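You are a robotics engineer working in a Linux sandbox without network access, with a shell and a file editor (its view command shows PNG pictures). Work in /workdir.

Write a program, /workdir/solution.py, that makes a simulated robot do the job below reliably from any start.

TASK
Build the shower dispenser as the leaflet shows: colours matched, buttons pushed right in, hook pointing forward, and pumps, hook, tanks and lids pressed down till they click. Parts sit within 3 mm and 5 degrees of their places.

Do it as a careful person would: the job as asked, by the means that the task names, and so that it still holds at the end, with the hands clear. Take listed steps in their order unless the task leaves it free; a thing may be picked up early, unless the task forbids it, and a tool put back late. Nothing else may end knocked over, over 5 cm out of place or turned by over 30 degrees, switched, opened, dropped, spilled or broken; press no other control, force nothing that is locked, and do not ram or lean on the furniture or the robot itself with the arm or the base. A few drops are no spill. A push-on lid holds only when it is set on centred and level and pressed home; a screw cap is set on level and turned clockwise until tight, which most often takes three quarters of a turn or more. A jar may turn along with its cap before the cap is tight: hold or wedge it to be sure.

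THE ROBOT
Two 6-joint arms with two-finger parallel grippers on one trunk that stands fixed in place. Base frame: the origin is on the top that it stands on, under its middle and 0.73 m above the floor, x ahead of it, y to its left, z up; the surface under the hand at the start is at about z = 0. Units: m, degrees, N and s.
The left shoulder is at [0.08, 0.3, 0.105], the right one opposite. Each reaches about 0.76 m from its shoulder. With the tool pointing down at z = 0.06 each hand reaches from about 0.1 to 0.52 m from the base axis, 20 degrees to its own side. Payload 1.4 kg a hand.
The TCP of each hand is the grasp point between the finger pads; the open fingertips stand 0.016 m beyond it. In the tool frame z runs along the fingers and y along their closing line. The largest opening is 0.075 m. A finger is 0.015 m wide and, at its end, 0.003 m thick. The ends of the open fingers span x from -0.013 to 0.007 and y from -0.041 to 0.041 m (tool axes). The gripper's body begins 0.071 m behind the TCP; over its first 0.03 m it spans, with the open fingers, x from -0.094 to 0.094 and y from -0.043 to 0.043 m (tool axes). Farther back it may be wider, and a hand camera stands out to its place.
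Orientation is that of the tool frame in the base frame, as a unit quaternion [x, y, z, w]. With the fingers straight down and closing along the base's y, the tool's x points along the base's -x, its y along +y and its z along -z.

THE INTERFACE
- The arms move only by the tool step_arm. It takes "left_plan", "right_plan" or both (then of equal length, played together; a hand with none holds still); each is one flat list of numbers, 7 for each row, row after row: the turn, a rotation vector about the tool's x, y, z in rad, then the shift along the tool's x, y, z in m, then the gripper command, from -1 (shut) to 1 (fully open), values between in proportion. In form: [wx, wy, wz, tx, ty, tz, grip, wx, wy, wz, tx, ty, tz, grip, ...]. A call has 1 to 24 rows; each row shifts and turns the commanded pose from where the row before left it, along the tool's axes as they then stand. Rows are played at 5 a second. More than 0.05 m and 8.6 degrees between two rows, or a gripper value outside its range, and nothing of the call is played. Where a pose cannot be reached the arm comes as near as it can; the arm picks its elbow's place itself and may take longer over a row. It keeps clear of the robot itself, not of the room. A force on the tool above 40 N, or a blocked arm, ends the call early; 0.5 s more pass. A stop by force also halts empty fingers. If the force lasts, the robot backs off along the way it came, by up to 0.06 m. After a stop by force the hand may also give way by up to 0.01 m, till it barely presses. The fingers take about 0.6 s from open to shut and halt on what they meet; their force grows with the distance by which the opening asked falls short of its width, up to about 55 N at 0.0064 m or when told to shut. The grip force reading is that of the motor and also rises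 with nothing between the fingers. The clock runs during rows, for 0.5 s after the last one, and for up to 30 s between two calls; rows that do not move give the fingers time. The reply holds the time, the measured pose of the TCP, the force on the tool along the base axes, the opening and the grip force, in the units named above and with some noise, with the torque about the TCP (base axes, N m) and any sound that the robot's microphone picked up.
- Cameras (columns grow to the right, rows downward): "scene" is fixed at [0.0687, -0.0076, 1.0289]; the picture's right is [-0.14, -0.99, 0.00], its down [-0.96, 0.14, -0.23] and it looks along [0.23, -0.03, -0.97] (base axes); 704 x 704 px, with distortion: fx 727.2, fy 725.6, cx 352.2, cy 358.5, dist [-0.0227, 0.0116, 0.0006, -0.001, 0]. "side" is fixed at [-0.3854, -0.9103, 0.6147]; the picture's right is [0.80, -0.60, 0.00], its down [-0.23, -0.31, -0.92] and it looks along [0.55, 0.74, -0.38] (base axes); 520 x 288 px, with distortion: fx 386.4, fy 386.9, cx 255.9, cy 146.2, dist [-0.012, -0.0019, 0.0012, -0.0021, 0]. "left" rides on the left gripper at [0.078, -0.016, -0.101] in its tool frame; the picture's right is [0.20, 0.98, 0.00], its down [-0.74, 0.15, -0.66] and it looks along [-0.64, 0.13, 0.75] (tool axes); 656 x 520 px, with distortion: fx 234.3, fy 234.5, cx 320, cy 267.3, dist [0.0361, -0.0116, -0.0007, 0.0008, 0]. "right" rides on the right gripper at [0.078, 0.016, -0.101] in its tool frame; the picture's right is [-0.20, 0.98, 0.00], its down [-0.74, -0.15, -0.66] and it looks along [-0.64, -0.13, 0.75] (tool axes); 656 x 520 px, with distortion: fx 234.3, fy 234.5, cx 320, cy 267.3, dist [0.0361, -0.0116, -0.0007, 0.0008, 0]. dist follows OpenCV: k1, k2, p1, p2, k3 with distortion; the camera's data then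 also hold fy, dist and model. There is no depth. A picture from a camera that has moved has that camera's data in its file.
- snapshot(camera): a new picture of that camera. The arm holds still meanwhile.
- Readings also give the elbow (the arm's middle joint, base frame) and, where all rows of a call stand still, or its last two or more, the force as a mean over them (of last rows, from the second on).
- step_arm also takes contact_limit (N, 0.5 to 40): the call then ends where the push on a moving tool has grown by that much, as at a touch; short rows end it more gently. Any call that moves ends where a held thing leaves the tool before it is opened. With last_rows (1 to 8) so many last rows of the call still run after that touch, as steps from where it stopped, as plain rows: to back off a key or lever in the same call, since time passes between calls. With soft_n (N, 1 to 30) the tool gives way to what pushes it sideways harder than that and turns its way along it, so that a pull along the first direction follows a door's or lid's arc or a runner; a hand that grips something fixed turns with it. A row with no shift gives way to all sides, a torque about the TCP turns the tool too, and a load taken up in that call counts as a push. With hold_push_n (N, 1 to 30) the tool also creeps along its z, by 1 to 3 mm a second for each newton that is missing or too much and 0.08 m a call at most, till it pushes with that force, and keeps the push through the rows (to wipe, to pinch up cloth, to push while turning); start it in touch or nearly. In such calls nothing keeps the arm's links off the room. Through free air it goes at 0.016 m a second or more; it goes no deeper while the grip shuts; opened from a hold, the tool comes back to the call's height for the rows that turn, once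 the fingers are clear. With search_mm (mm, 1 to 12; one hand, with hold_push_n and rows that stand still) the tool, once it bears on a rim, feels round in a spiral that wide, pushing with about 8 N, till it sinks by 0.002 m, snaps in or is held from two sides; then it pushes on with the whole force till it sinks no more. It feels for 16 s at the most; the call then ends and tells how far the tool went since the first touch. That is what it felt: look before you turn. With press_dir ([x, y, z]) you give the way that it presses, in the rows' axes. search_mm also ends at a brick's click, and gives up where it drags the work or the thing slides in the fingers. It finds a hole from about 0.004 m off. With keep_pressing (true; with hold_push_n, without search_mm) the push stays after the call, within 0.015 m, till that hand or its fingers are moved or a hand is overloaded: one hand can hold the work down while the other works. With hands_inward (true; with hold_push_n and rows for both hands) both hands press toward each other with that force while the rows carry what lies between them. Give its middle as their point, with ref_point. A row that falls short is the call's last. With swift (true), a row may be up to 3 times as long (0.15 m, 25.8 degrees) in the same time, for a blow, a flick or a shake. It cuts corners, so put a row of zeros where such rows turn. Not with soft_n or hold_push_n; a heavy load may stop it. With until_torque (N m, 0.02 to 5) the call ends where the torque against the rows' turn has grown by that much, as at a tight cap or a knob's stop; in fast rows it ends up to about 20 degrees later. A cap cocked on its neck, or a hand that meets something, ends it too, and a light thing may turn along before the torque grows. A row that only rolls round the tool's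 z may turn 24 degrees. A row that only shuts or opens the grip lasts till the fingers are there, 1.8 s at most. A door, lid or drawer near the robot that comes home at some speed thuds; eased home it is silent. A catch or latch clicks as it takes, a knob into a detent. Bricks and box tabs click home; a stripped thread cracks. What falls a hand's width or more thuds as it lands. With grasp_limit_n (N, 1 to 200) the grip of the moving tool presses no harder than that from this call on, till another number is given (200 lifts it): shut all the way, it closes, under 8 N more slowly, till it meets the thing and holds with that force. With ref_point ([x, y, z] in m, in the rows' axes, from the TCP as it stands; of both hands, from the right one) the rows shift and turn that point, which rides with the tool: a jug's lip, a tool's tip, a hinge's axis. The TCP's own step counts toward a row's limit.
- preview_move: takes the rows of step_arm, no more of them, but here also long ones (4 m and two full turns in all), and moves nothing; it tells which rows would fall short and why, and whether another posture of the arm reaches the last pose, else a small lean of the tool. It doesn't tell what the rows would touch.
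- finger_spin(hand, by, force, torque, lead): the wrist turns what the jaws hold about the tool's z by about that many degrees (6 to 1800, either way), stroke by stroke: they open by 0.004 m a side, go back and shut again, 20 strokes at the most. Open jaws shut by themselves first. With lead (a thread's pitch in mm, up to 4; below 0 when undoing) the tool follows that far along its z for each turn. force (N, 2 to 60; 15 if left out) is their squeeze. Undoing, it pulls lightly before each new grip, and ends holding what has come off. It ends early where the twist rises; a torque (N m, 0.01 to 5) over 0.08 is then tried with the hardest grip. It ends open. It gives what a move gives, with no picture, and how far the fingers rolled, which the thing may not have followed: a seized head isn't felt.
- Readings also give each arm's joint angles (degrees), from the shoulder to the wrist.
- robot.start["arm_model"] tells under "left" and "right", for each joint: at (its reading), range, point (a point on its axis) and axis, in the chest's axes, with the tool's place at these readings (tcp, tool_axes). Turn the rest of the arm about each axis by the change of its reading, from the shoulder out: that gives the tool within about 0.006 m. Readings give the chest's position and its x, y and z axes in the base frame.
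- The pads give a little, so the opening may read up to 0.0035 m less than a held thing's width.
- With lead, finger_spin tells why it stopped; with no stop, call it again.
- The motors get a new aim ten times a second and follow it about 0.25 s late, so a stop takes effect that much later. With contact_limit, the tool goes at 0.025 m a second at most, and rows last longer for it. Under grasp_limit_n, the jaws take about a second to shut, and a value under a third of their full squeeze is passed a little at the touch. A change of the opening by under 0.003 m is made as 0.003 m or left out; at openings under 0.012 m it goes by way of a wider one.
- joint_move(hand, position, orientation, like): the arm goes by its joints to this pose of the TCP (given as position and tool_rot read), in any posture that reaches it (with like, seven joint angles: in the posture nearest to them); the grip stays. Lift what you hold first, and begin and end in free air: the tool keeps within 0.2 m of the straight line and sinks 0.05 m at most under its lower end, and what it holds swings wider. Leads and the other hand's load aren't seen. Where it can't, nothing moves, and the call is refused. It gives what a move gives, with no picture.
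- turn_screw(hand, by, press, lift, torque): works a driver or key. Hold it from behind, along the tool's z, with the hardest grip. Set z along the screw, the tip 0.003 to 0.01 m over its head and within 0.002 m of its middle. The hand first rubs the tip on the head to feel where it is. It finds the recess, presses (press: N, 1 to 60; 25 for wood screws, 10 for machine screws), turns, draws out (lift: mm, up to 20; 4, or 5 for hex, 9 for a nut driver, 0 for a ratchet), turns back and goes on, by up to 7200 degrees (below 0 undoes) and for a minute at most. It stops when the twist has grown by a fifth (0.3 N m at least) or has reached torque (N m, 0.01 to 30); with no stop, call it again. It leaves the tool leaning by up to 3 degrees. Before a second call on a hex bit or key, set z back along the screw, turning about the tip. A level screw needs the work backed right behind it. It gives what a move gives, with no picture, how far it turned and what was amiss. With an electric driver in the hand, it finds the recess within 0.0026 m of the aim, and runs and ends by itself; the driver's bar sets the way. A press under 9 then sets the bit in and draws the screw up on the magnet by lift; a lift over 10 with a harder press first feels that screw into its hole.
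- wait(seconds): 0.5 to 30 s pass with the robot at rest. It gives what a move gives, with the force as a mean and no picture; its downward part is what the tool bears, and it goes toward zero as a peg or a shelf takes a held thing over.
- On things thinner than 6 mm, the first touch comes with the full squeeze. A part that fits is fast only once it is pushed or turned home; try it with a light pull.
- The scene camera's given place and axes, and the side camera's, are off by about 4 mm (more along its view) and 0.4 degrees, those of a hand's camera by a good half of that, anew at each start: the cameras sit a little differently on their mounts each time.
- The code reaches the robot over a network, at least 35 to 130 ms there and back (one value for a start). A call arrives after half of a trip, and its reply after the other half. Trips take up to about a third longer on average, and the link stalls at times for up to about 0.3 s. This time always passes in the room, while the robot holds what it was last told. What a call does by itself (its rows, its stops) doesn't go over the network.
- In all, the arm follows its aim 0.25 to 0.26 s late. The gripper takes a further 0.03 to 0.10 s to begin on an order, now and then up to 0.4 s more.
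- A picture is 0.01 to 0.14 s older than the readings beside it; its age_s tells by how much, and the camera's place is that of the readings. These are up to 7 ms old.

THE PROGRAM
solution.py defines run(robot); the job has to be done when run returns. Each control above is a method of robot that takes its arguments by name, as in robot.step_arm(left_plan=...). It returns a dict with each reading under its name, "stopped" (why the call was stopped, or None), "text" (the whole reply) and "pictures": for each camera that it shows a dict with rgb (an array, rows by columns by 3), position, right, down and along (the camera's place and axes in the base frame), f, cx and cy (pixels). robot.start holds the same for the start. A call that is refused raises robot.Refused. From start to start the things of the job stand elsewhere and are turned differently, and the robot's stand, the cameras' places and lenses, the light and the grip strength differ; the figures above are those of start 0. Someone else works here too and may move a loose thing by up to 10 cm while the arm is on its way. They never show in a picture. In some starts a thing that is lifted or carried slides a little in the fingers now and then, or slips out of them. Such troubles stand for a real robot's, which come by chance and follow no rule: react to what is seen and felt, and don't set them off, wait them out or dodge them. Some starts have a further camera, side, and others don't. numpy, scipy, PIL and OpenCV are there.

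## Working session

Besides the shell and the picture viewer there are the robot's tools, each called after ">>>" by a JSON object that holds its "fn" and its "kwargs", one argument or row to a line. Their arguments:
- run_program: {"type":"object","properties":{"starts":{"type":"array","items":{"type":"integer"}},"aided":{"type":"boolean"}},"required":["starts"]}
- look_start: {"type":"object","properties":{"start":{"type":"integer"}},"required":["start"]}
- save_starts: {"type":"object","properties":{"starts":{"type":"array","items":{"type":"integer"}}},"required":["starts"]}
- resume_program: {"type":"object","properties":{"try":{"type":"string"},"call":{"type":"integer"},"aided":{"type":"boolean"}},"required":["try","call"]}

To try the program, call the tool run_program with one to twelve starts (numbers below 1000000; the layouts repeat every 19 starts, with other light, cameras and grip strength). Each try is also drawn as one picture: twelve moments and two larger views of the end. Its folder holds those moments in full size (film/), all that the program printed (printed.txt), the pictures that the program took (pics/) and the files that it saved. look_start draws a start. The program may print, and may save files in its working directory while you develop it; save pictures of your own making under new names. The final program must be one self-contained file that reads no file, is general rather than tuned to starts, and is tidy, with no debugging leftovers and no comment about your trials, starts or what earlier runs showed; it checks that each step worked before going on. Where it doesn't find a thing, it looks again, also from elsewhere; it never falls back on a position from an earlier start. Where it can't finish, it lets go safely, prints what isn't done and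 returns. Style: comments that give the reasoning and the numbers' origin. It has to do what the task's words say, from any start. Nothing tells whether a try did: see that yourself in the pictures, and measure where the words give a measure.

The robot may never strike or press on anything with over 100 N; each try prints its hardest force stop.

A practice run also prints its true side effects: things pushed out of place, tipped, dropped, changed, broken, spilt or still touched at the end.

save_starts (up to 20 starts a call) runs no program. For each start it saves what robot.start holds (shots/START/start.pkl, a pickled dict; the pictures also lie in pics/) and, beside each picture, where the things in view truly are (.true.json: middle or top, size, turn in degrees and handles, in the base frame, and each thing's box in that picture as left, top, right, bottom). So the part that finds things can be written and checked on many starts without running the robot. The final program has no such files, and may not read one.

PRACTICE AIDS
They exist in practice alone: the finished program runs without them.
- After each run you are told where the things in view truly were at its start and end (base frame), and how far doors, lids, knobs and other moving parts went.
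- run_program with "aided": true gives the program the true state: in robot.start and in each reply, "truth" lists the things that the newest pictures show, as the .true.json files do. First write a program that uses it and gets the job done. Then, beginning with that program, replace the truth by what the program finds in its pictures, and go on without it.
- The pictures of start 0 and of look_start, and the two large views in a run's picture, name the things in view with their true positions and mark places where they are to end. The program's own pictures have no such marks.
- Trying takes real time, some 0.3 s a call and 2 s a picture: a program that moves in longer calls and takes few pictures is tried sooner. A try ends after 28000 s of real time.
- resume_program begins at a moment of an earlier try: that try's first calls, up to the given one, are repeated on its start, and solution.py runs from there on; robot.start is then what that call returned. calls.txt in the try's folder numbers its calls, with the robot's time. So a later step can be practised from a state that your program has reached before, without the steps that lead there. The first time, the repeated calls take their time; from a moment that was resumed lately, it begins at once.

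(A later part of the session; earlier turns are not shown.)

```bash
cd /workdir; sed -n 288,338p src/i_job.py; cat src/g_arm.py
```

```text
            part.pose, part.held, part.handled = None, True, True
            arm.glide(self.hover(arm, here, tool, arm.load()))
        self.look(arm, doubtful=self.bench.may_lean(part, here.pose))
        return arm

    def shove(self, part, arm, poses, by):
        self.park(but=arm)
        arm.opening, pose = 0, part.pose
        self.move(arm, arm.solve(poses[0]))
        if part in self.bench.review(self.look(arm), True):
            self.lose(part, "is not where it was")
        if apart(pose, part.pose)[0] < 6 * MM:  # else the stroke must be planned anew
            with self.way_out(arm, poses[0]):
                for tool in poses:
                    arm.glide(tool, 4 * MM)
            part.pose = shift(by) @ pose

    def deliver(self, plan, arm):
        """Take the held part to its next station, planned anew if it has shifted on the way."""
        for _ in range(3):
            station = plan.place(arm)
            pose, grasp = station.pose, arm.grasp
            if station.seat is None:
                self.move(arm, arm.solve(self.hover(arm, station, pose @ grasp, arm.load())))
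            else:
                self.move(arm, arm.solve(shift(station.lead[-1]) @ pose @ grasp))
            self.look(arm)
            far, turn = apart(grasp, arm.grasp)
            if far < 3 * MM and turn < 5 * DEG:
                break
        (self.set_down if station.seat is None else self.insert)(arm, station)
        return station

    def let_go(self, arm, station):
        part, tool = arm.part, arm.tool()
        part.pose, part.held, arm.part = tool @ inverse(arm.grasp), False, None
        arm.set_fingers(arm.width + OPENING)
        arm.opening = station.opening(arm, tool, arm.width)
        arm.glide(self.hover(arm, station, tool), 6 * MM)

    def set_down(self, arm, station):
        part, tool = arm.part, station.pose @ arm.grasp
        # If it lands too soon in two places, it lies otherwise in the fingers than it seems.
        arm.landings += 1
        lower = arm.glide if arm.landings < 3 else arm.nose_in
        with self.way_out(arm, shift(station.clear(tool) * Z) @ tool):
            lower(shift(8 * MM * Z) @ tool, 8 * MM)
            lower(shift(-2 * MM * Z) @ tool, 3 * MM)
            self.let_go(arm, station)
        part.pose = station.pose



# --------------------------------------------------------------------------
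# Driving an arm whose joints have friction and whose readings are off.
# --------------------------------------------------------------------------

READY = np.array([0, -10, 75, 75, 0, 0]) * DEG
PLAY = np.array([0.25, 0.6, 0.5, 0.6, 0.55, 0.38]) * DEG  # friction stops a joint so far short
BACKLASH = np.array([0.17, 0, 0, 0, 0, 0]) * DEG          # the base trails its motor by this
# What the readings may be off by: each joint, the base's place, and each joint
# once more for the part that changes with the posture.
ERRORS = np.r_[np.array([2, 2, 2, 3, 3, 4]) * DEG, np.array([9, 9, 3]) * MM, np.full(6, 0.25 * DEG)]
SQUEEZE = 60  # N; in a lighter grip the parts swivel at a touch
UPPER_ARM_BOXES = [box([-46, -46, -30], [46, 46, 0]), box([-34, -28, 0], [34, 28, 264])]


class Trouble(Exception):
    """A step went wrong: the job looks again and plans anew."""


class Arm:
    """Joint angles q are those of the readings; poses are true ones, in the bench's frame."""

    def __init__(self, robot, hand):
        self.robot, self.hand = robot, hand
        self.stand = np.array([0.06, 0.3 * SIDE[hand], 0.105])
        self.parked = READY + [100 * DEG * SIDE[hand], 0, 0, 0, 0, 0]
        self.clicks = self.pops = 0      # of catches, heard as they took and as they let go
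        self.shunned = np.zeros((0, 6))  # postures that it failed to reach
        self.take(robot.start)
        self.mount = inverse(forward(self.stand, self.q)) @ given_pose(robot.start["pictures"][hand])
        self.errors, self.doubt, self.seen_at = np.zeros(15), np.diag(ERRORS ** 2), self.q
        self.aim, self.wanted = self.q.copy(), self.q.copy()  # as commanded, and as meant
        self.way, self.play, self.sag = np.zeros(6), PLAY.copy(), np.zeros(6)
        self.opening, self.neighbour = FULL_GAP, []  # the latter: boxes round the other arm, parked
        # What it holds, how wide that is, the tool's pose in that part's frame, and where it took it.
        self.part = self.width = self.grasp = self.taken_at = None
        self.unseen = self.landings = 0  # looks in a row that missed that part; tries to set it down

    # ----- Where it is

    def take(self, reply):
        def read(name):
            return reply[f"{self.hand}_{name}"]
        turn = Rotation.from_quat(read("tool_rot")).as_matrix()
        self.q = solve(self.stand, rigid(turn, read("position")))
        self.gap, self.force = read("finger_gap"), np.array(read("wrist_force"))
        heard = reply["text"].partition("heard:")[2]
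        self.clicks += "snap" in heard or "click" in heard
        self.pops += "pop" in heard

    @property
    def base(self):
        return self.stand + self.errors[6:9]

    @property
    def offset(self):
        return self.errors[:6] + self.errors[9:]

    def tool(self):
        return forward(self.base, self.q + self.offset - BACKLASH * self.way)

    def solve(self, poses):
        return solve(self.base, poses) - self.offset

    def is_parked(self):
        return abs(self.wanted - self.parked).max() < DEG

    def load(self):
        """The balls of what it holds, in the tool frame."""
        if self.part is None:
            return NO_LOAD
        balls = self.part.kind.balls
        return np.c_[carry(inverse(self.grasp), balls[:, :3]), balls[:, 3]]

    def gaps(self, q, gap, boxes, load=NO_LOAD):
        """Between the arm, with a load, and each box; last, its own upper arm."""
        load = np.vstack([load, [*self.mount[:3, 3], CAMERA_RADIUS]])
        points, radii = arm_balls(self.base, q + self.offset, gap, load)
        front = len(HAND_BALLS) + len(load)
        upper = links(self.base, q + self.offset)[0]
        own = box_gaps(carry(inverse(upper), points[..., :front, :]), radii[:front], UPPER_ARM_BOXES)
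        return np.concatenate([box_gaps(points, radii, boxes), own.min(-1, keepdims=True)], -1)

    def outline(self, q):
        """Boxes round this arm, for the other one to keep clear of."""
        upper, fore, _, tool = links(self.base, q + self.offset)
        return [box([-50, -50, -40], [50, 50, 310], upper), box([-50, -50, 0], [50, 50, 330], fore),
                box([-100, -60, -210], [100, 60, 20], tool)]

    # ----- Learning its errors (a Kalman filter)

    def slopes(self):
        """The tool's twist for a change of each error."""
        joints = jacobian(self.q + self.offset)
        return np.hstack([joints, np.vstack([np.zeros((3, 3)), self.tool()[:3, :3].T]), joints])

    def uncertainty(self):
        """Of the tool's pose. What was learnt of another posture fades within some 25 degrees."""
        keep = np.r_[np.ones(9), np.full(6, np.exp(-length(self.q - self.seen_at) / (25 * DEG)))]
        self.errors, self.seen_at = self.errors * keep, self.q
        self.doubt = self.doubt * np.outer(keep, keep) + np.diag((1 - keep ** 2) * ERRORS ** 2)
        return np.sqrt(np.diag(self.slopes() @ self.doubt @ self.slopes().T))

    def learn(self, tool, weight):
        """Take in where a picture puts the tool."""
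        # Edge samples err alike, so the fit is half as sure as it reckons.
        noise = 4 * np.linalg.inv(weight + np.diag(spread(20, 100) ** -2.0)) + np.diag(spread(0.03, 0.1) ** 2)
        before = self.errors
        for _ in range(3):
            slopes = self.slopes()
            gain = self.doubt @ slopes.T @ np.linalg.inv(slopes @ self.doubt @ slopes.T + noise)
            miss = untwist(inverse(self.tool()) @ tool) + slopes @ (self.errors - before)
            self.errors = before + gain @ miss
        self.doubt = self.doubt - gain @ slopes @ self.doubt

    # ----- Moving

    def send(self, aims, **options):
        """Play commanded joint angles as rows."""
        chain = [self.aim]
        for aim in aims:  # rows may be 0.05 m and 8.6 degrees long
            far, turn = apart(forward(self.stand, chain[-1]), forward(self.stand, aim))
            chain += list(np.linspace(chain[-1], aim, int(max(far / 0.046, turn / (8 * DEG))) + 2)[1:])
        poses = forward(self.stand, chain)
        rows = np.c_[untwist(inverse(poses[:-1]) @ poses[1:]),
                     np.full(len(chain) - 1, 2 * self.opening / FULL_GAP - 1)]
        for first in range(0, len(rows), 24):
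            plan = {f"{self.hand}_plan": rows[first:first + 24].ravel().tolist()}
            reply = self.robot.step_arm(**plan, **options)
            self.take(reply)
            self.aim = chain[min(first + 24, len(rows))]
            if reply["stopped"] or "out of reach" in reply["text"]:
                self.give_up(f"was stopped ({reply['stopped'] or 'out of reach'})")

    def give_up(self, why):
        """Aim where the arm stands. Rows are relative, so only joint_move can make sure of that."""
        if "left the tool" not in why:
            self.shunned = np.vstack([self.shunned, self.wanted])
        self.aim, self.wanted, self.sag = self.q.copy(), self.q.copy(), np.zeros(6)
        pose = forward(self.stand, self.q)
        with contextlib.suppress(self.robot.Refused):
            self.take(self.robot.joint_move(hand=self.hand, position=pose[:3, 3].tolist(),
                                            orientation=Rotation.from_matrix(pose[:3, :3]).as_quat().tolist()))
        raise Trouble(f"the {self.hand} arm {why}")

    def follow(self, path):
        """Lead each joint by its play, the way it is going, so that it keeps to the path."""
        aims = []
        for q in list(path) + [path[-1]]:
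            self.way = np.clip(self.way + (q - self.wanted) / (0.15 * DEG), -1, 1)
            self.wanted = q
            aims.append(q + self.sag + self.way * (self.play + BACKLASH))
        self.send(aims)

    def shortfall(self):
        """Of each joint after a move through free air, from which its play is learnt."""
        miss = self.wanted + BACKLASH * self.way - self.q
        far, turn = apart(*forward(self.stand, [self.q, self.q + miss + self.sag]))
        if far > 18 * MM or turn > 4 * DEG:
            self.give_up("is held up")
        self.play = np.clip(self.play + 0.12 * miss * self.way, PLAY / 2, PLAY * 2.5)
        return miss

    def travel(self, waypoints):
        """Straight in the joints, halting at each corner, as the arm lags by a row or more."""
        path, self.sag = [], np.zeros(6)
        for a, b in zip([self.wanted, *waypoints], waypoints):
            poses = forward(self.stand, np.linspace(a, b, 11))
            far, turn = apart(poses[:-1], poses[1:])
            count = int(10 * max(far.max() / 0.03, turn.max() / (6.5 * DEG))) + 3
            share = np.linspace(0, 1, count + 1)[1:, None]
            path += list(a + (b - a) * (share + share ** 2 * (3 - 2 * share)) / 2) + [b]
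        self.follow(path)
        self.shortfall()

    def aimed(self):
        return forward(self.base, self.wanted + self.offset)

    def line(self, start, goal, step):
        """Joint angles along a straight move of the tool."""
        six = untwist(inverse(start) @ goal)
        count = int(max(length(six[3:]) / step, length(six[:3]) / (3 * DEG))) + 1
        path = self.solve(start @ twist(np.linspace(0, 1, count + 1)[:, None] * six))
        if limit_gap(path).min() < -1.5 * DEG:
            raise Trouble(f"the {self.hand} arm cannot reach along a straight move")
        return path

    def nose_in(self, goal, step):
        """Go straight toward a pose, as far as things let the tool."""
        self.follow(self.line(self.aimed(), goal, step)[1:])

    def glide(self, goal, step=8 * MM):
        """Go straight to a pose through free air, where friction leaves the tool 1 cm short at most."""
        self.nose_in(goal, step)
        if apart(self.tool(), goal)[0] > 15 * MM:
            self.give_up("is held up")

    def aside(self, goal, axis, point):
        """By how much a point of the tool is beside its place, seen along an axis."""
        return across((carry(self.tool(), point[None]) - carry(goal, point[None]))[0], axis)

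    def settle(self, goal, back, axis, point, within):
        """Come to a pose from `back` of it, again and again until a point is well in line.

        A joint at rest sticks and then jumps, so small corrections fail. A run-up that
        takes every joint the same way each time ends within some 0.7 mm, and can be aimed.
        """
        for tries in range(8):
            path = self.line(shift(back) @ goal, goal, 5 * MM)
            last = path[-1] - path[-2]
            way = np.where(abs(last) > 0.1 * DEG, np.sign(last), np.where(self.way < 0, -1, 1))
            lazy = abs(path[-1] - path[0]) < 0.7 * DEG
            start = np.where(lazy, path[-1] - 0.7 * DEG * way, path[0])
            lead_in = self.line(self.aimed(), shift(back) @ goal, 8 * MM)
            self.follow([*lead_in[1:-1], start, start, *np.where(lazy, path[-1], path)])
            self.sag += self.shortfall() / (1.5 + tries / 2)
            if self.aside(goal, axis, point) < within * (1 + tries / 8):
                break

    def bear(self, goal, way, point, force):
        """Push with a point of the tool, from as far as it has got on its line to a goal.

        A command set deeper would bend the soft wrist and push sideways. Leading each
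        joint by its share of the load keeps the tool straight and the force true.
        Returns how far beyond the goal the tool has got.
        """
        def beyond():
            return (self.tool()[:3, 3] - goal[:3, 3]) @ way

        self.wanted = self.line(self.aimed(), shift(way * (beyond() + MM)) @ goal, 1)[-1]
        lead = leads(self.wanted + self.offset, point, force)
        aim = self.wanted + self.sag + lead * min(1, MOST_LEAD / abs(lead).max())
        self.send([*np.linspace(self.aim, aim, 4)[1:], aim, aim])
        return beyond()

    def ease(self):
        """Take the push off where the tool stands."""
        self.wanted, self.sag = self.q.copy(), np.zeros(6)
        self.send(np.linspace(self.aim, self.wanted, 4)[1:])

    def set_fingers(self, gap):
        """With a limit, even one above their full force, the fingers shut gently."""
        self.opening = np.clip(gap, 0, FULL_GAP)
        self.send([self.aim] * (5 if gap else 8), grasp_limit_n=SQUEEZE)
```

```bash
cd /workdir; cat src/h_plan.py; cat dev/t74.py
```

```text
# --------------------------------------------------------------------------
# Planning: which hand takes a part how, and whether it is set down on the way.
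# --------------------------------------------------------------------------

OPENING = 7 * MM  # the least by which the fingers open beyond a part
REGRASP = 1.5     # the cost of setting a part down; a plain, roomy grasp costs about 0.3
SHALLOW = 1       # the cost of taking a part 3 mm higher, so that the fingertips clear what it lies by
SHOVE = 9         # the cost of shoving a part along the ground
FIRM, LIGHT = 36, 6  # N, as commanded: for most catches, and for a button, which only slides
BEHIND = ([0, -100, 0], [150, 110, 100])  # of the body: a part that toppled there would be hard to take
TIPS = block([-7, -3, 16], [6, 3, 16]) * MM  # corners of the shut fingers' end


def effort(arm, tools, path, gap, boxes):
    """What it costs to take each tool pose through shifts (steps x poses x 3); inf if it can't be."""
    q = arm.solve(shift(path) @ tools)
    margin, cost = limit_gap(q).min(0), np.full(len(tools), np.inf)
    ok = margin > 2 * DEG
    if ok.any():
        gaps = arm.gaps(q[:, ok], np.broadcast_to(gap, ok.shape)[ok], boxes + arm.neighbour).min(0)
        # The ground's height is surer than the places of things, so it may come nearer.
        ground, things = gaps[:, :2].min(1), gaps[:, 2:].min(1)
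        lean = np.arccos(np.clip(-tools[ok, 2, 2], -1, 1))
        failed = length(q[:, ok, None] - arm.shunned).min(0)
        # The robot itself may stop a hand 1.5 cm before it would touch its own arm.
        total = (2 * np.exp(-margin[ok] / (6 * DEG)) + 0.6 * (lean / (60 * DEG)) ** 2
                 + 1.5 * np.exp(-abs(ground) / (2 * MM)) + 3 * np.exp(-abs(things) / (3 * MM))
                 + 3 * np.exp(-abs(gaps[:, -1]) / (12 * MM)) + 2 * np.exp(-failed / (20 * DEG)).sum(1))
        cost[ok] = np.where(np.minimum(ground, things) > 0.3 * MM, total, np.inf)
    return cost


def slanted(way):
    """The body stands loose in its jig. A push on a button that slants down by over
    11 degrees passes under the jig's back lip, and does not tip the body over it."""
    return unit(way - 0.27 * Z)


def leaning(most):
    """Turns of a tool that leans from straight down by less than so many degrees."""
    yaw, lean, roll = np.mgrid[0:360:20, 0:most:5, 0:360:30].reshape(3, -1) * DEG
    return about(Z, yaw) @ about(Y, np.pi - lean) @ about(Z, roll - yaw)


def nearby(boxes, point):
    """The ground, and the boxes that a hand at this point, or its arm, could touch."""
    gaps = box_gaps(point[None], 0, boxes)
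    return [one for k, (one, gap) in enumerate(zip(boxes, gaps))
            if k < 2 or gap < 0.16 or box_corners(*one)[:, 2].max() > 0.09]


class Station:
    """A pose in which a part is taken up or let go: on the ground, or part way into a seat."""

    def __init__(self, kind, pose, boxes, entry=None):
        self.kind, self.seat, self.pose = kind, None, pose
        self.out, self.lead = Z, np.zeros((0, 3))
        self.ahead = 0  # the cost of using it, and of what is still to come after it
        if entry is not None:
            self.seat, self.out, self.ahead = pose, -pose[:3, :3] @ kind.way, 2 * entry
            self.depth, lead = kind.entries[entry]
            self.pose = shift(self.out * (kind.travel - self.depth)) @ pose
            self.lead = self.out * self.depth + lead @ pose[:3, :3].T
        self.boxes = nearby(boxes, pose[:3, 3])

    def clear(self, tools):
        """How far a tool must draw back for its fingertips to be 25 mm clear of the part."""
        top = max((box_corners(self.pose @ pose, half) @ self.out).max() for pose, half in self.kind.boxes)
        return np.maximum(top - (carry(tools, TIPS) @ self.out).min(-1) + 25 * MM, 35 * MM)

    def options(self, arm, grasps, widths):
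        """Tool poses and their costs, for each grasp and each twin of the part's pose."""
        tools = self.pose @ self.kind.twins @ grasps[:, None]
        # No finger gets under a part, so the fingers close within 20 degrees of level.
        some = (abs(tools[..., 2, 1]) < 0.35) & (tools[..., 2, 2] < 0.1)
        cost = np.full(some.shape, np.inf)
        if some.any():
            back = np.linspace(0, self.clear(tools[some]), 4)[..., None] * self.out
            path = np.vstack([back, self.lead[:, None] + 0 * back[:1]])
            gap = np.broadcast_to(widths[:, None] + OPENING, some.shape)[some]
            cost[some] = effort(arm, tools[some], path, gap, self.boxes)
        if self.seat is not None:
            # A camera is least sure along its line of sight, so that should run the way in.
            sight = unit((tools @ arm.mount)[..., :3, 3] - self.pose[:3, 3])
            cost += (between(sight, self.out) / (60 * DEG)) ** 2 * 2.2 * MM / self.kind.slack
            ray = self.pose[:3, 3] + sight[..., None, :] * np.arange(40, 110, 15)[:, None] * MM
            cost += box_gaps(ray, 6 * MM, self.boxes).min(-1) < 0  # and nothing should stand in it
        return tools, cost

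    def costs(self, arms):
        """For each arm and each of the kind's grasps."""
        return np.array([self.options(arm, self.kind.grasps, self.kind.widths)[1].min(1) for arm in arms])

    def opening(self, arm, tool, width):
        """The gap that leaves the fingers as much room inside as outside, up to 12 mm."""
        q = arm.solve(shift(np.linspace(0, self.clear(tool), 4)[:, None] * self.out) @ tool)
        gaps = np.minimum(width + np.arange(OPENING, 25 * MM, MM), FULL_GAP)
        outside = arm.gaps(q[:, None] + np.zeros((len(gaps), 6)), gaps, self.boxes)
        sound = outside[..., :2].min((0, 2)) > outside[:, 0, :2].min() - 0.5 * MM
        return gaps[(np.minimum(outside[..., 2:].min((0, 2)), (gaps - width) / 2) * sound).argmax()]


class Plan:
    """The cheapest ways for a part to its seat, straight or by free places on the board.

    Given boxes to keep free, the part is only to be laid aside, anywhere outside them.
    Given another part to ignore, the plan is for when that one has gone.
    """

    def __init__(self, bench, arms, part, keep_free=None, ignore=None):
        self.bench, self.arms, self.part, self.kind = bench, arms, part, part.kind
        self.boxes, self.stages = bench.obstacles(part, ignore), []
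        self.keep_free, self.without = keep_free, (part, ignore)
        if keep_free is None:
            self.goals = [Station(self.kind, seat, self.boxes, entry) for seat in bench.seats(part)
                          for entry in range(len(self.kind.entries))]
        else:
            self.goals = list(self.places(keep_free, 0))
        # For each arm and grasp, the cost from holding the part to having it at a goal.
        self.held = np.full((len(arms), len(self.kind.grasps)), np.inf)
        for goal in self.goals:
            self.held = np.minimum(self.held, goal.costs(arms) + goal.ahead)

    def places(self, keep_free, most):
        """Stations at eight roomy spots on the board. Near the body, a hand's place is surest."""
        boxes, balls = self.boxes[2:] + keep_free + [box(*BEHIND, self.bench.body)], self.kind.balls
        grid = np.mgrid[-110:125:10, -320:350:10, 20:21].reshape(3, -1).T
        edge = np.minimum(grid - BOARD[0], BOARD[1] - grid)[:, :2].min(1) * MM
        spots = carry(self.bench.body, grid * MM)
        room = np.minimum(box_gaps(spots[:, None], 0, boxes).min(-1), edge + 20 * MM)
        room = np.minimum(room, 0.07) - 0.03 * length(grid) * MM
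        for _ in range(8):
            spot, remote = spots[room.argmax()], length(grid[room.argmax()]) / 330
            room[length(spots - spot) < 0.09] = -1
            for rest, period, unusual in (one for one in self.kind.rests if one[2] <= most):
                for pose in shift([*spot[:2], BOARD_TOP * MM]) @ self.kind.lying(rest, period, 30):
                    middles = carry(pose, balls[:, :3])
                    if self.bench.height(middles).all() and box_gaps(middles, balls[:, 3], boxes).min() > 8 * MM:
                        station = Station(self.kind, pose, self.boxes)
                        station.ahead = remote ** 2 + unusual
                        yield station

    def widen(self):
        """Also allow for setting the part down, up to three times."""
        if self.stages:
            return
        self.stages = list(self.places([], 10))
        costs = np.array([stage.costs(self.arms) for stage in self.stages]).reshape(-1, *self.held.shape)
        own = REGRASP + np.array([stage.ahead for stage in self.stages])
        for _ in range(3):
            ahead = own + (costs + self.kind.costs + self.held).min((1, 2))
            self.held = np.minimum(self.held, (costs + ahead[:, None, None]).min(0, initial=np.inf))
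        for stage, cost in zip(self.stages, ahead):
            stage.ahead = cost

    def pick(self, near=None):
        """The best way to take the part: cost, arm, tool pose, grasp number and station."""
        best = self.pick_at(0, near)
        if best[0] > 2 * REGRASP + SHALLOW:
            best = min(best, self.pick_at(3 * MM, near), key=lambda choice: choice[0])
        return best

    def pick_at(self, lift, near):
        here = Station(self.kind, shift(lift * Z) @ self.part.pose, self.bench.obstacles(*self.without))
        tools, costs = (np.array(column) for column in zip(*[
            here.options(arm, self.kind.grasps, self.kind.widths) for arm in self.arms]))
        if near is not None:  # a hand that is there already is worth something
            turn = apart(near.tool(), tools[self.arms.index(near)])[1]
            costs[self.arms.index(near)] -= 0.6 * (turn < 15 * DEG)
        if (costs.min(2) + self.held).min() > REGRASP + 1:
            self.widen()
        costs = costs + (self.kind.costs + self.held)[..., None]
        best = np.unravel_index(costs.argmin(), costs.shape)
        return costs[best] + SHALLOW * (lift > 0), self.arms[best[0]], tools[best], best[1], here

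    def slides(self):
        """The shifts of 4 or 8 cm that are free for the part, each with the cost of taking it there."""
        part, balls = self.part, self.kind.balls
        for by in np.vstack([turns(24)[:, :3, 0] * distance for distance in (0.04, 0.08)]):
            poses = shift(np.linspace(0, by, 6)) @ part.pose
            gaps = box_gaps(carry(poses, balls[:, :3]), balls[:, 3], self.boxes[2:]).min(1)
            grounds = self.bench.height(np.vstack([part.pose[:3, 3], carry(poses[-1], part.shape.corners)]))
            if gaps[1:].min() > min(gaps[0], 3 * MM) and gaps[-1] > 8 * MM and np.ptp(grounds) == 0:
                # It will roll or turn on the way, so there should be room to take it either way round.
                costs = [(Station(self.kind, shift(end[:3, 3]) @ about(Z, turn * DEG) @ rigid(end[:3, :3]), self.boxes)
                          .costs(self.arms) + self.held).min() for end in poses[-1:] for turn in (-45, 0, 45)]
                if np.isfinite(costs[1]):
                    yield np.minimum(costs, 20).mean() + 10 * length(by), by

    def shove(self):
        """The best stroke of the shut fingers for a part that is hard to take: cost, arm, tool poses, shift."""
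        part, middle = self.part, self.part.pose[:3, 3]
        self.widen()
        choices = [(np.inf, None, None, None)]
        for ahead, by in sorted(self.slides(), key=lambda slide: slide[0]):
            if ahead > min(choice[0] for choice in choices):
                break
            # The tips come down 14 mm behind the part, and keep 8 mm over the ground.
            run_up = unit(by) * (((middle - part.corners()) @ unit(by)).max() + 14 * MM)
            start = np.r_[(middle - run_up)[:2], self.bench.height(middle) + 8 * MM]
            tools = shift(start) @ leaning(45) @ shift(-TIPS.mean(0))
            up, stroke = (part.corners()[:, 2].max() + 25 * MM - start[2]) * Z, by + 10 * MM * unit(by)
            path, boxes = np.array([up, 0 * up, stroke, 0.8 * stroke + up]), nearby(self.boxes, middle)
            for arm in self.arms:
                cost = ahead + sum(effort(arm, tools, np.linspace(a, b, 3)[:, None], 0, boxes + more) / 3
                                   for a, b, more in zip(path, path[1:], (part.boxes(), [], [])))
                choices.append((cost.min(), arm, shift(path) @ tools[cost.argmin()], by))
        return min(choices, key=lambda choice: choice[0])

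    def place(self, arm):
        """The station that the part goes to, as it truly lies in the hand; at worst, back."""
        for _ in range(2):
            stations = self.goals + self.stages
            costs = np.array([station.options(arm, arm.grasp[None], np.array([arm.width]))[1][0]
                              + min(station.ahead, 50) for station in stations])
            if np.isfinite(costs).any():
                number, twin = np.unravel_index(costs.argmin(), costs.shape)
                arm.grasp = self.kind.twins[twin] @ arm.grasp
                return stations[number]
            self.widen()
        return Station(self.kind, arm.taken_at @ inverse(arm.grasp), self.boxes)


class Push:
    """The best pose of an arm at the end of pushing a part home, and the point that pushes."""

    def __init__(self, arm, kind, seat, boxes):
        self.arm, self.way = arm, seat[:3, :3] @ kind.way
        self.width = 2 * kind.half[0] if kind is TANK else 0
        if self.width:  # a tank is open above, so it is pushed by its walls
            tools = (seat @ kind.twins[:, None] @ kind.grasps).reshape(-1, 4, 4)
            tools = tools[(tools[:, 2, 2] < -0.5) & (tools[:, 2, 3] > seat[2, 3] + 15 * MM)]
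            spot, self.gap = seat[:3, 3], self.width + OPENING
            self.rise = (spot[2] + kind.half[2] - tools[:, 2, 3].min()) + 30 * MM
        else:
            tools = leaning(75)
            tools = tools[between(tools[:, :3, 2], self.way) < (88 if kind is BUTTON else 58) * DEG]
            spot, self.gap = carry(seat, -kind.nose[None])[0], 0
            self.rise = kind.travel - kind.entries[-1][0] + 25 * MM
            # The corner or edge of the tips that leads is put on the spot.
            corners = carry(tools, TIPS)
            depth = corners @ self.way
            weight = np.exp((depth - depth.max(1, keepdims=True)) / (0.7 * MM))
            leading = (corners * weight[..., None]).sum(1) / weight.sum(1, keepdims=True)
            tools = shift(spot - leading - self.way * (depth.max(1) - leading @ self.way)[:, None]) @ tools
            balls = carry(inverse(seat) @ tools, hand_points(0))  # nothing else may touch first
            tools = tools[box_gaps(balls, HAND_BALLS[:, 3], kind.boxes).min(1) > -MM]
        slant = between(tools[:, :3, 2], self.way)
        path = np.linspace(-self.rise, 0, 4)[:, None, None] * self.way + np.zeros((len(tools), 3))
        cost = effort(arm, tools, path, self.gap, nearby(boxes, spot)) + (slant / (60 * DEG)) ** 2
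        points, ok = carry(inverse(tools), spot[None])[:, 0], np.isfinite(cost)
        if ok.any():
            q = arm.solve(tools[ok])
            lead = leads(q + arm.offset, points[ok], slanted(self.way) * (LIGHT if kind is BUTTON else FIRM))
            cost[ok] += 2 * (abs(lead).max(1) / MOST_LEAD) ** 3 + 3 * (limit_gap(q + lead) < 0)
        self.cost, self.tool, self.point = cost.min(), tools[cost.argmin()], points[cost.argmin()]

    def before(self, distance):
        return shift(-distance * self.way) @ self.tool
from t66 import *
from load import _tr,_job
import json
D='../runs/026_start1009/pics/'
R=rec.Replay('../runs/027_start1009'); _tr[:]=[None,R]; R.truth=None
def pic(f):
    p=json.load(open(f[:-4]+'.json')); p['rgb']=cv2.imread(f)[:,:,::-1].copy(); return p
files=sorted(((int(os.path.basename(f).split('_')[0]),f) for f in glob.glob(D+'*.png')))
job=_job[0]=Job(R); b=job.bench; load.save_state=lambda *a:None
cur=[None]; job.picture=lambda cam:cur[0]
A={a.hand:a for a in job.arms}; M0={h:a.mount.copy() for h,a in A.items()}; F={h:[] for h in A}
def setq(arm,p):
    arm.q=solve(arm.stand,given_pose(p)@inverse(M0[arm.hand])); arm.way=np.zeros(6)
def gap_of(arm,p):
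    v=View(p,arm.mount); gs=np.arange(0,76,2)*MM
    return gs[np.argmax([v.support(finger_shape(g),np.eye(4),[]) for g in gs])]
if __name__=='__main__':
  print(list(pic(files[5][1]).keys()))
  homes=[(225,PUMP,None),(486,BUTTON,None),(520,HOOK,None),(581,TANK,'pink'),(720,TANK,'blue'),(850,TANK,'green')]
  for n,f in files:
    cam=f.split('_')[-1][:-4]
    if n==0 or n>905: continue
    p=cur[0]=pic(f); R.n=n
    while homes and n>homes[0][0]:
        _,k,c=homes.pop(0)
        for part in b.of(k):
            if c in(None,part.colour): part.seat=part.pose=b.seats(part)[0]; part.home=True
    if cam=='scene':
        if b.body is None:
            for a in job.arms: a.q=a.parked
            job.find_bench(); print('body',b.body[:3,3])
        continue
    arm=A[cam]; setq(arm,p)
    if len(F[cam])<4:
        F[cam].append(View(p,M0[cam])); arm.mount=inverse(fit(F[cam],finger_shape(arm.gap),np.eye(4),spread(0.25,[1.7,1.7,3]),M0[cam]).pose)@M0[cam]
    else: arm.gap=gap_of(arm,p)
    if n in(604,688,743,855): pickle.dump(({h:(a.errors,a.doubt,a.mount,a.seen_at) for h,a in A.items()},b.body,b.leaflet),open(f'/tmp/s{n}.pkl','wb'))
    if n<520: _tr[0]=open('/dev/null','w')
    else: _tr[0]=None
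    job.register(arm,View(p,arm.mount))
    if n>=520: print('        err',arm.errors[:6]/DEG,arm.errors[6:9]/MM)
```

```bash
cd /workdir; cat src/b_shapes.py; ls runs/026_start1009/pics/*scene*.png | xargs -n1 basename | tr '\n' ' '
```

```text
# --------------------------------------------------------------------------
# Shapes of the kit, as edges to look for. Sizes are in mm, measured from
# close-ups. In every part's frame z is up and -x the front when it is built in.
# --------------------------------------------------------------------------

COLOURS = ("blue", "pink", "green")
LOOKS = COLOURS + ("light", "dark", "grey", "black", "brown", "yellow", "barrel", "nozzle", "crease")


class Shape:
    """Sample points on edges, each with the look of its inner side, and convex solids."""

    def __init__(self, spacing, chrome=False):
        self.spacing, self.chrome = spacing, chrome
        self.rows, self.solids, self.corners = [], [], np.zeros((0, 3))

    def edge(self, a, b, look, face, inward=None, hidden=(0, 0, 0)):
        """Seen while `face` is turned to the camera and `hidden` is not."""
        a, b = np.asarray(a, float), np.asarray(b, float)
        along, count = unit(b - a), max(1, round(length(b - a) / self.spacing))
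        inward = np.cross(face, along) if inward is None else inward
        for share in (np.arange(count) + 0.5) / count:
            self.rows.append([*(a + share * (b - a)) * MM, *along, *unit(inward), *face, *hidden,
                              LOOKS.index(look)])

    def patch(self, outline, look):
        """A flat mark; its outline runs anticlockwise as seen from outside."""
        face = unit(np.cross(outline[1] - outline[0], outline[2] - outline[1]))
        for a, b in zip(outline, np.roll(outline, -1, 0)):
            self.edge(a, b, look, face)

    def solid(self, points, look=None, where=lambda middle: True):
        """A convex solid: it hides what is behind it, and shows its silhouette."""
        hull = ConvexHull(points)
        self.solids.append(np.unique(hull.equations.round(6), axis=0) * [1, 1, 1, MM])
        self.corners = np.vstack([self.corners, points[hull.vertices] * MM])
        for corners, plane, beside in zip(hull.simplices, hull.equations, hull.neighbors):
            for k, other in enumerate(hull.equations[beside, :3]):
                a, b = points[np.delete(corners, k)]
                if look and plane[:3] @ other < 0.9999 and where((a + b) / 2):
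                    self.edge(a, b, look, plane[:3], -plane[:3] - other, other)

    def finish(self):
        table = np.array(self.rows).reshape(-1, 16)
        self.points, self.along, self.inward, self.face, self.hidden = np.hsplit(table[:, :15], 5)
        self.look = table[:, 15].astype(int)
        return self

    def joined(self, members):
        """This shape with others at their poses. Of those, only dark and coloured edges are plain enough."""
        whole = Shape(0)
        whole.rows, whole.solids = list(self.rows), list(self.solids)
        for shape, pose in members:
            ways = [way @ pose[:3, :3].T for way in (shape.along, shape.inward, shape.face, shape.hidden)]
            rows = np.hstack([carry(pose, shape.points), *ways, shape.look[:, None]])
            whole.rows += [row for row, look in zip(rows, shape.look) if LOOKS[look] in COLOURS + ("dark",)]
            whole.solids += [planes @ inverse(pose) for planes in shape.solids]
        return whole.finish()


def ring(radius, z, sides=24):
    angle = np.arange(sides) * 2 * np.pi / sides
    return np.c_[radius * np.cos(angle), radius * np.sin(angle), np.full(sides, z)]


def rounded(half, radius, z):
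    """A square with round corners."""
    angle = np.array([0, 30, 60, 90]) * DEG
    return np.array([[(half - radius) * sx + radius * np.cos(a + k * np.pi / 2),
                      (half - radius) * sy + radius * np.sin(a + k * np.pi / 2), z]
                     for k, (sx, sy) in enumerate([(1, 1), (-1, 1), (-1, -1), (1, -1)])
                     for a in angle])


def oblong(middle, u, v):
    return np.array([middle - u - v, middle + u - v, middle + u + v, middle - u + v])


def block(low, high):
    return np.array(list(itertools.product(*zip(low, high))), float)


def rod(a, b, radius):
    along = unit(np.subtract(b, a))
    circle = ring(radius, 0, 12) @ np.array([Y, np.cross(along, Y), along])
    return np.vstack([circle + a, circle + b])


def pump_shape():
    shape = Shape(3)
    shape.solid(np.vstack([ring(10.3, -23), ring(11.8, -21), ring(11.8, 6.3)]), "barrel")
    shape.solid(np.vstack([ring(9, 6.3), ring(9, 19.3), ring(6.1, 23)]), "nozzle")
    shape.patch(ring(9, 6.3, 18), "light")   # the nozzle's foot
    shape.patch(ring(3.75, 23, 16), "dark")  # its bore
    return shape.finish()


def button_shape(colour):
    shape = Shape(3)
    half = np.array([19.0, 18.0, 11.0])
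    shape.solid(np.vstack([block(cut - half, half - cut) for cut in 1.2 * (1 - np.eye(3))]), colour)
    for a, b in itertools.combinations([X, Y, Z, -X, -Y, -Z], 2):
        if a @ b == 0:
            middle, along = (a + b) * (half - 0.55), np.cross(a, b) * (half - 3)
            shape.edge(middle - along, middle + along, "crease", a - b / 9, b - a, a / 9 - b)
    return shape.finish()


def lid_shape(colour):
    shape = Shape(3)
    shape.solid(np.vstack([rounded(27, 7.5, -3), rounded(27, 7.5, 7), rounded(24.5, 5, 9)]), colour)
    shape.solid(np.vstack([rounded(21, 4, -9), rounded(23, 4, -3)]))
    return shape.finish()


def tank_shape(colour):
    """Clear walls, with a band round the foot and a label on every side."""
    shape = Shape(4)
    band = (-43.5, -25.5)
    shape.solid(np.vstack([rounded(27, 7, -47.5), rounded(27, 7, 47.5)]), "grey",
                where=lambda middle: not band[0] < middle[2] < band[1])
    for out in (X, Y, -X, -Y):
        side = np.cross(Z, out)
        shape.patch(oblong(27.3 * out + 4.5 * Z, 18.9 * side, 22.5 * Z), colour)
        for z, inward in zip(band, (Z, -Z)):
            middle = 27.2 * out + z * Z
            shape.edge(middle - 20 * side, middle + 20 * side, colour, out, inward)
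    return shape.finish()


def hook_shape():
    """A block and its wire."""
    shape, half = Shape(2.5, chrome=True), np.array([12, 8, 22])
    shape.solid(block(-half, half))
    for out in (X, Y, Z, -X, -Y, -Z):
        side = np.roll(out, 1)
        shape.patch(oblong(out * half, side * (half - 0.2), np.cross(out, side) * (half - 0.2)), "grey")
    for ends in ([[-12, 0, 12], [-30, 0, 12]], [[-30, 0, 12], [-34, 0, 24]]):  # its bright core only
        shape.solid(rod(*ends, 2.6), "grey", where=lambda middle: length(middle - np.mean(ends, 0)) < 3)
    shape.patch(rod(*ends, 3)[12:], "grey")  # its cut end
    return shape.finish()


# The body's frame lies on the table under the middle of its outline.
BOARD_TOP, DECK, FRONT, PLATE_TOP = 12, 62, -40.5, 102
BAY = {"blue": 77, "pink": 13, "green": -51}  # y of each colour's column
HOLE_X, SLOT, WINDOW_Z = 7.5, np.array([4.5, -97.5, DECK]), 38


def body_shape():
    shape = Shape(4)
    for colour, y in BAY.items():
        shape.patch(oblong(np.array([-29.5, y, DECK]), 7 * X, 28 * Y), colour)
        shape.patch(ring(12.5, DECK) + [HOLE_X, y, 0], "dark")
        shape.patch(oblong(np.array([FRONT, y, WINDOW_Z]), -18.5 * Y, 11.5 * Z), "dark")
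        shape.patch(oblong(np.array([FRONT, y, 55.8]), -28 * Y, 4.4 * Z), colour)
    shape.patch(oblong(SLOT, 12.5 * X, 8.5 * Y), "dark")
    shape.edge([-40.6, 106, DECK], [-40.6, -106, DECK], "light", Z)
    shape.edge([-36, -111.1, DECK], [36, -111.1, DECK], "light", Z)
    shape.edge([34, 111.1, DECK], [-36, 111.1, DECK], "light", Z)
    shape.edge([40.6, -106, DECK], [40.6, -86, DECK], "light", Z)
    shape.edge([40.5, -85, 101.6], [40.5, 107, 101.6], "grey", Z)
    shape.solid(block([FRONT, -111, BOARD_TOP], [40.5, 111, DECK]))
    shape.solid(block([36.5, -85, DECK], [40.5, 107, 101.6]))
    # The board's outline, far out, steadies the tilt of a view.
    shape.spacing = 12
    shape.patch(block([-133.4, -345.3, 0], [142.3, 371.2, 11.4])[[1, 5, 7, 3]], "brown")
    return shape.finish()


def leaflet_shape():
    """The card in its own frame: it stands on the y axis and faces -x."""
    shape = Shape(10)
    shape.patch(oblong(152 * Z, -210 * Y, 151 * Z), "grey")
    shape.solid(block([0, -210, 0], [3, 210, 304]))
    shape.spacing = 4
    for colour, y in zip(COLOURS, (-122, -148, -174)):  # the lids in the plan view
        shape.patch(oblong(np.array([0, y, 69]), -11 * Y, 12 * Z), colour)
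    return shape.finish()


def finger_shape(gap):
    """Both fingers in the tool frame, as their own camera sees them."""
    shape = Shape(2)
    to_camera = unit([0.6, 0, -0.8])
    for side in (1, -1):
        def at(x, y, z):
            return np.array([x, side * (y + gap / MM / 2), z])
        shape.edge(at(5.7, 3.1, 15), at(5.8, 7.5, -11), "dark", to_camera, -side * Y)
        shape.edge(at(5.8, 7.5, -11), at(6, 21.6, -45), "dark", to_camera, -side * Y)
        for _ in range(3):
            shape.edge(at(5.7, 0.6, 16.2), at(5.7, 2.2, 16.2), "dark", to_camera, -Z)
        shape.edge(at(-9, -0.15, 12), at(-38, 1.05, -21), "dark", to_camera, side * Y)
        for corners in ([(5.7, 0, 16.2), (5.7, 3, 16.2), (-6, 0, 16.2), (-6, 3, 16.2),
                         (6, 0, -11), (6, 7.5, -11), (-29, 0, -11), (-29, 7.5, -11)],
                        [(6, 0, -11), (6, 7.5, -11), (-29, 0, -11), (-29, 7.5, -11),
                         (7, 2, -68), (7, 30, -62), (-75, 2, -62), (-75, 30, -62)]):
            shape.solid(np.array([at(*corner) for corner in corners]))
    shape.solid(block([-95, -70, -110], [10, 70, -64]))
    return shape.finish()
000_scene.png 009_scene.png 052_scene.png 053_scene.png 097_scene.png 1083_scene.png 1203_scene.png 1238_scene.png 1370_scene.png 137_scene.png 1494_scene.png 1594_scene.png 1695_scene.png 179_scene.png 1824_scene.png 1934_scene.png 2047_scene.png 220_scene.png 285_scene.png 319_scene.png 369_scene.png 425_scene.png 489_scene.png 523_scene.png 583_scene.png 664_scene.png 722_scene.png 753_scene.png 767_scene.png 779_scene.png 841_scene.png 842_scene.png 852_scene.png 975_scene.png 
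```

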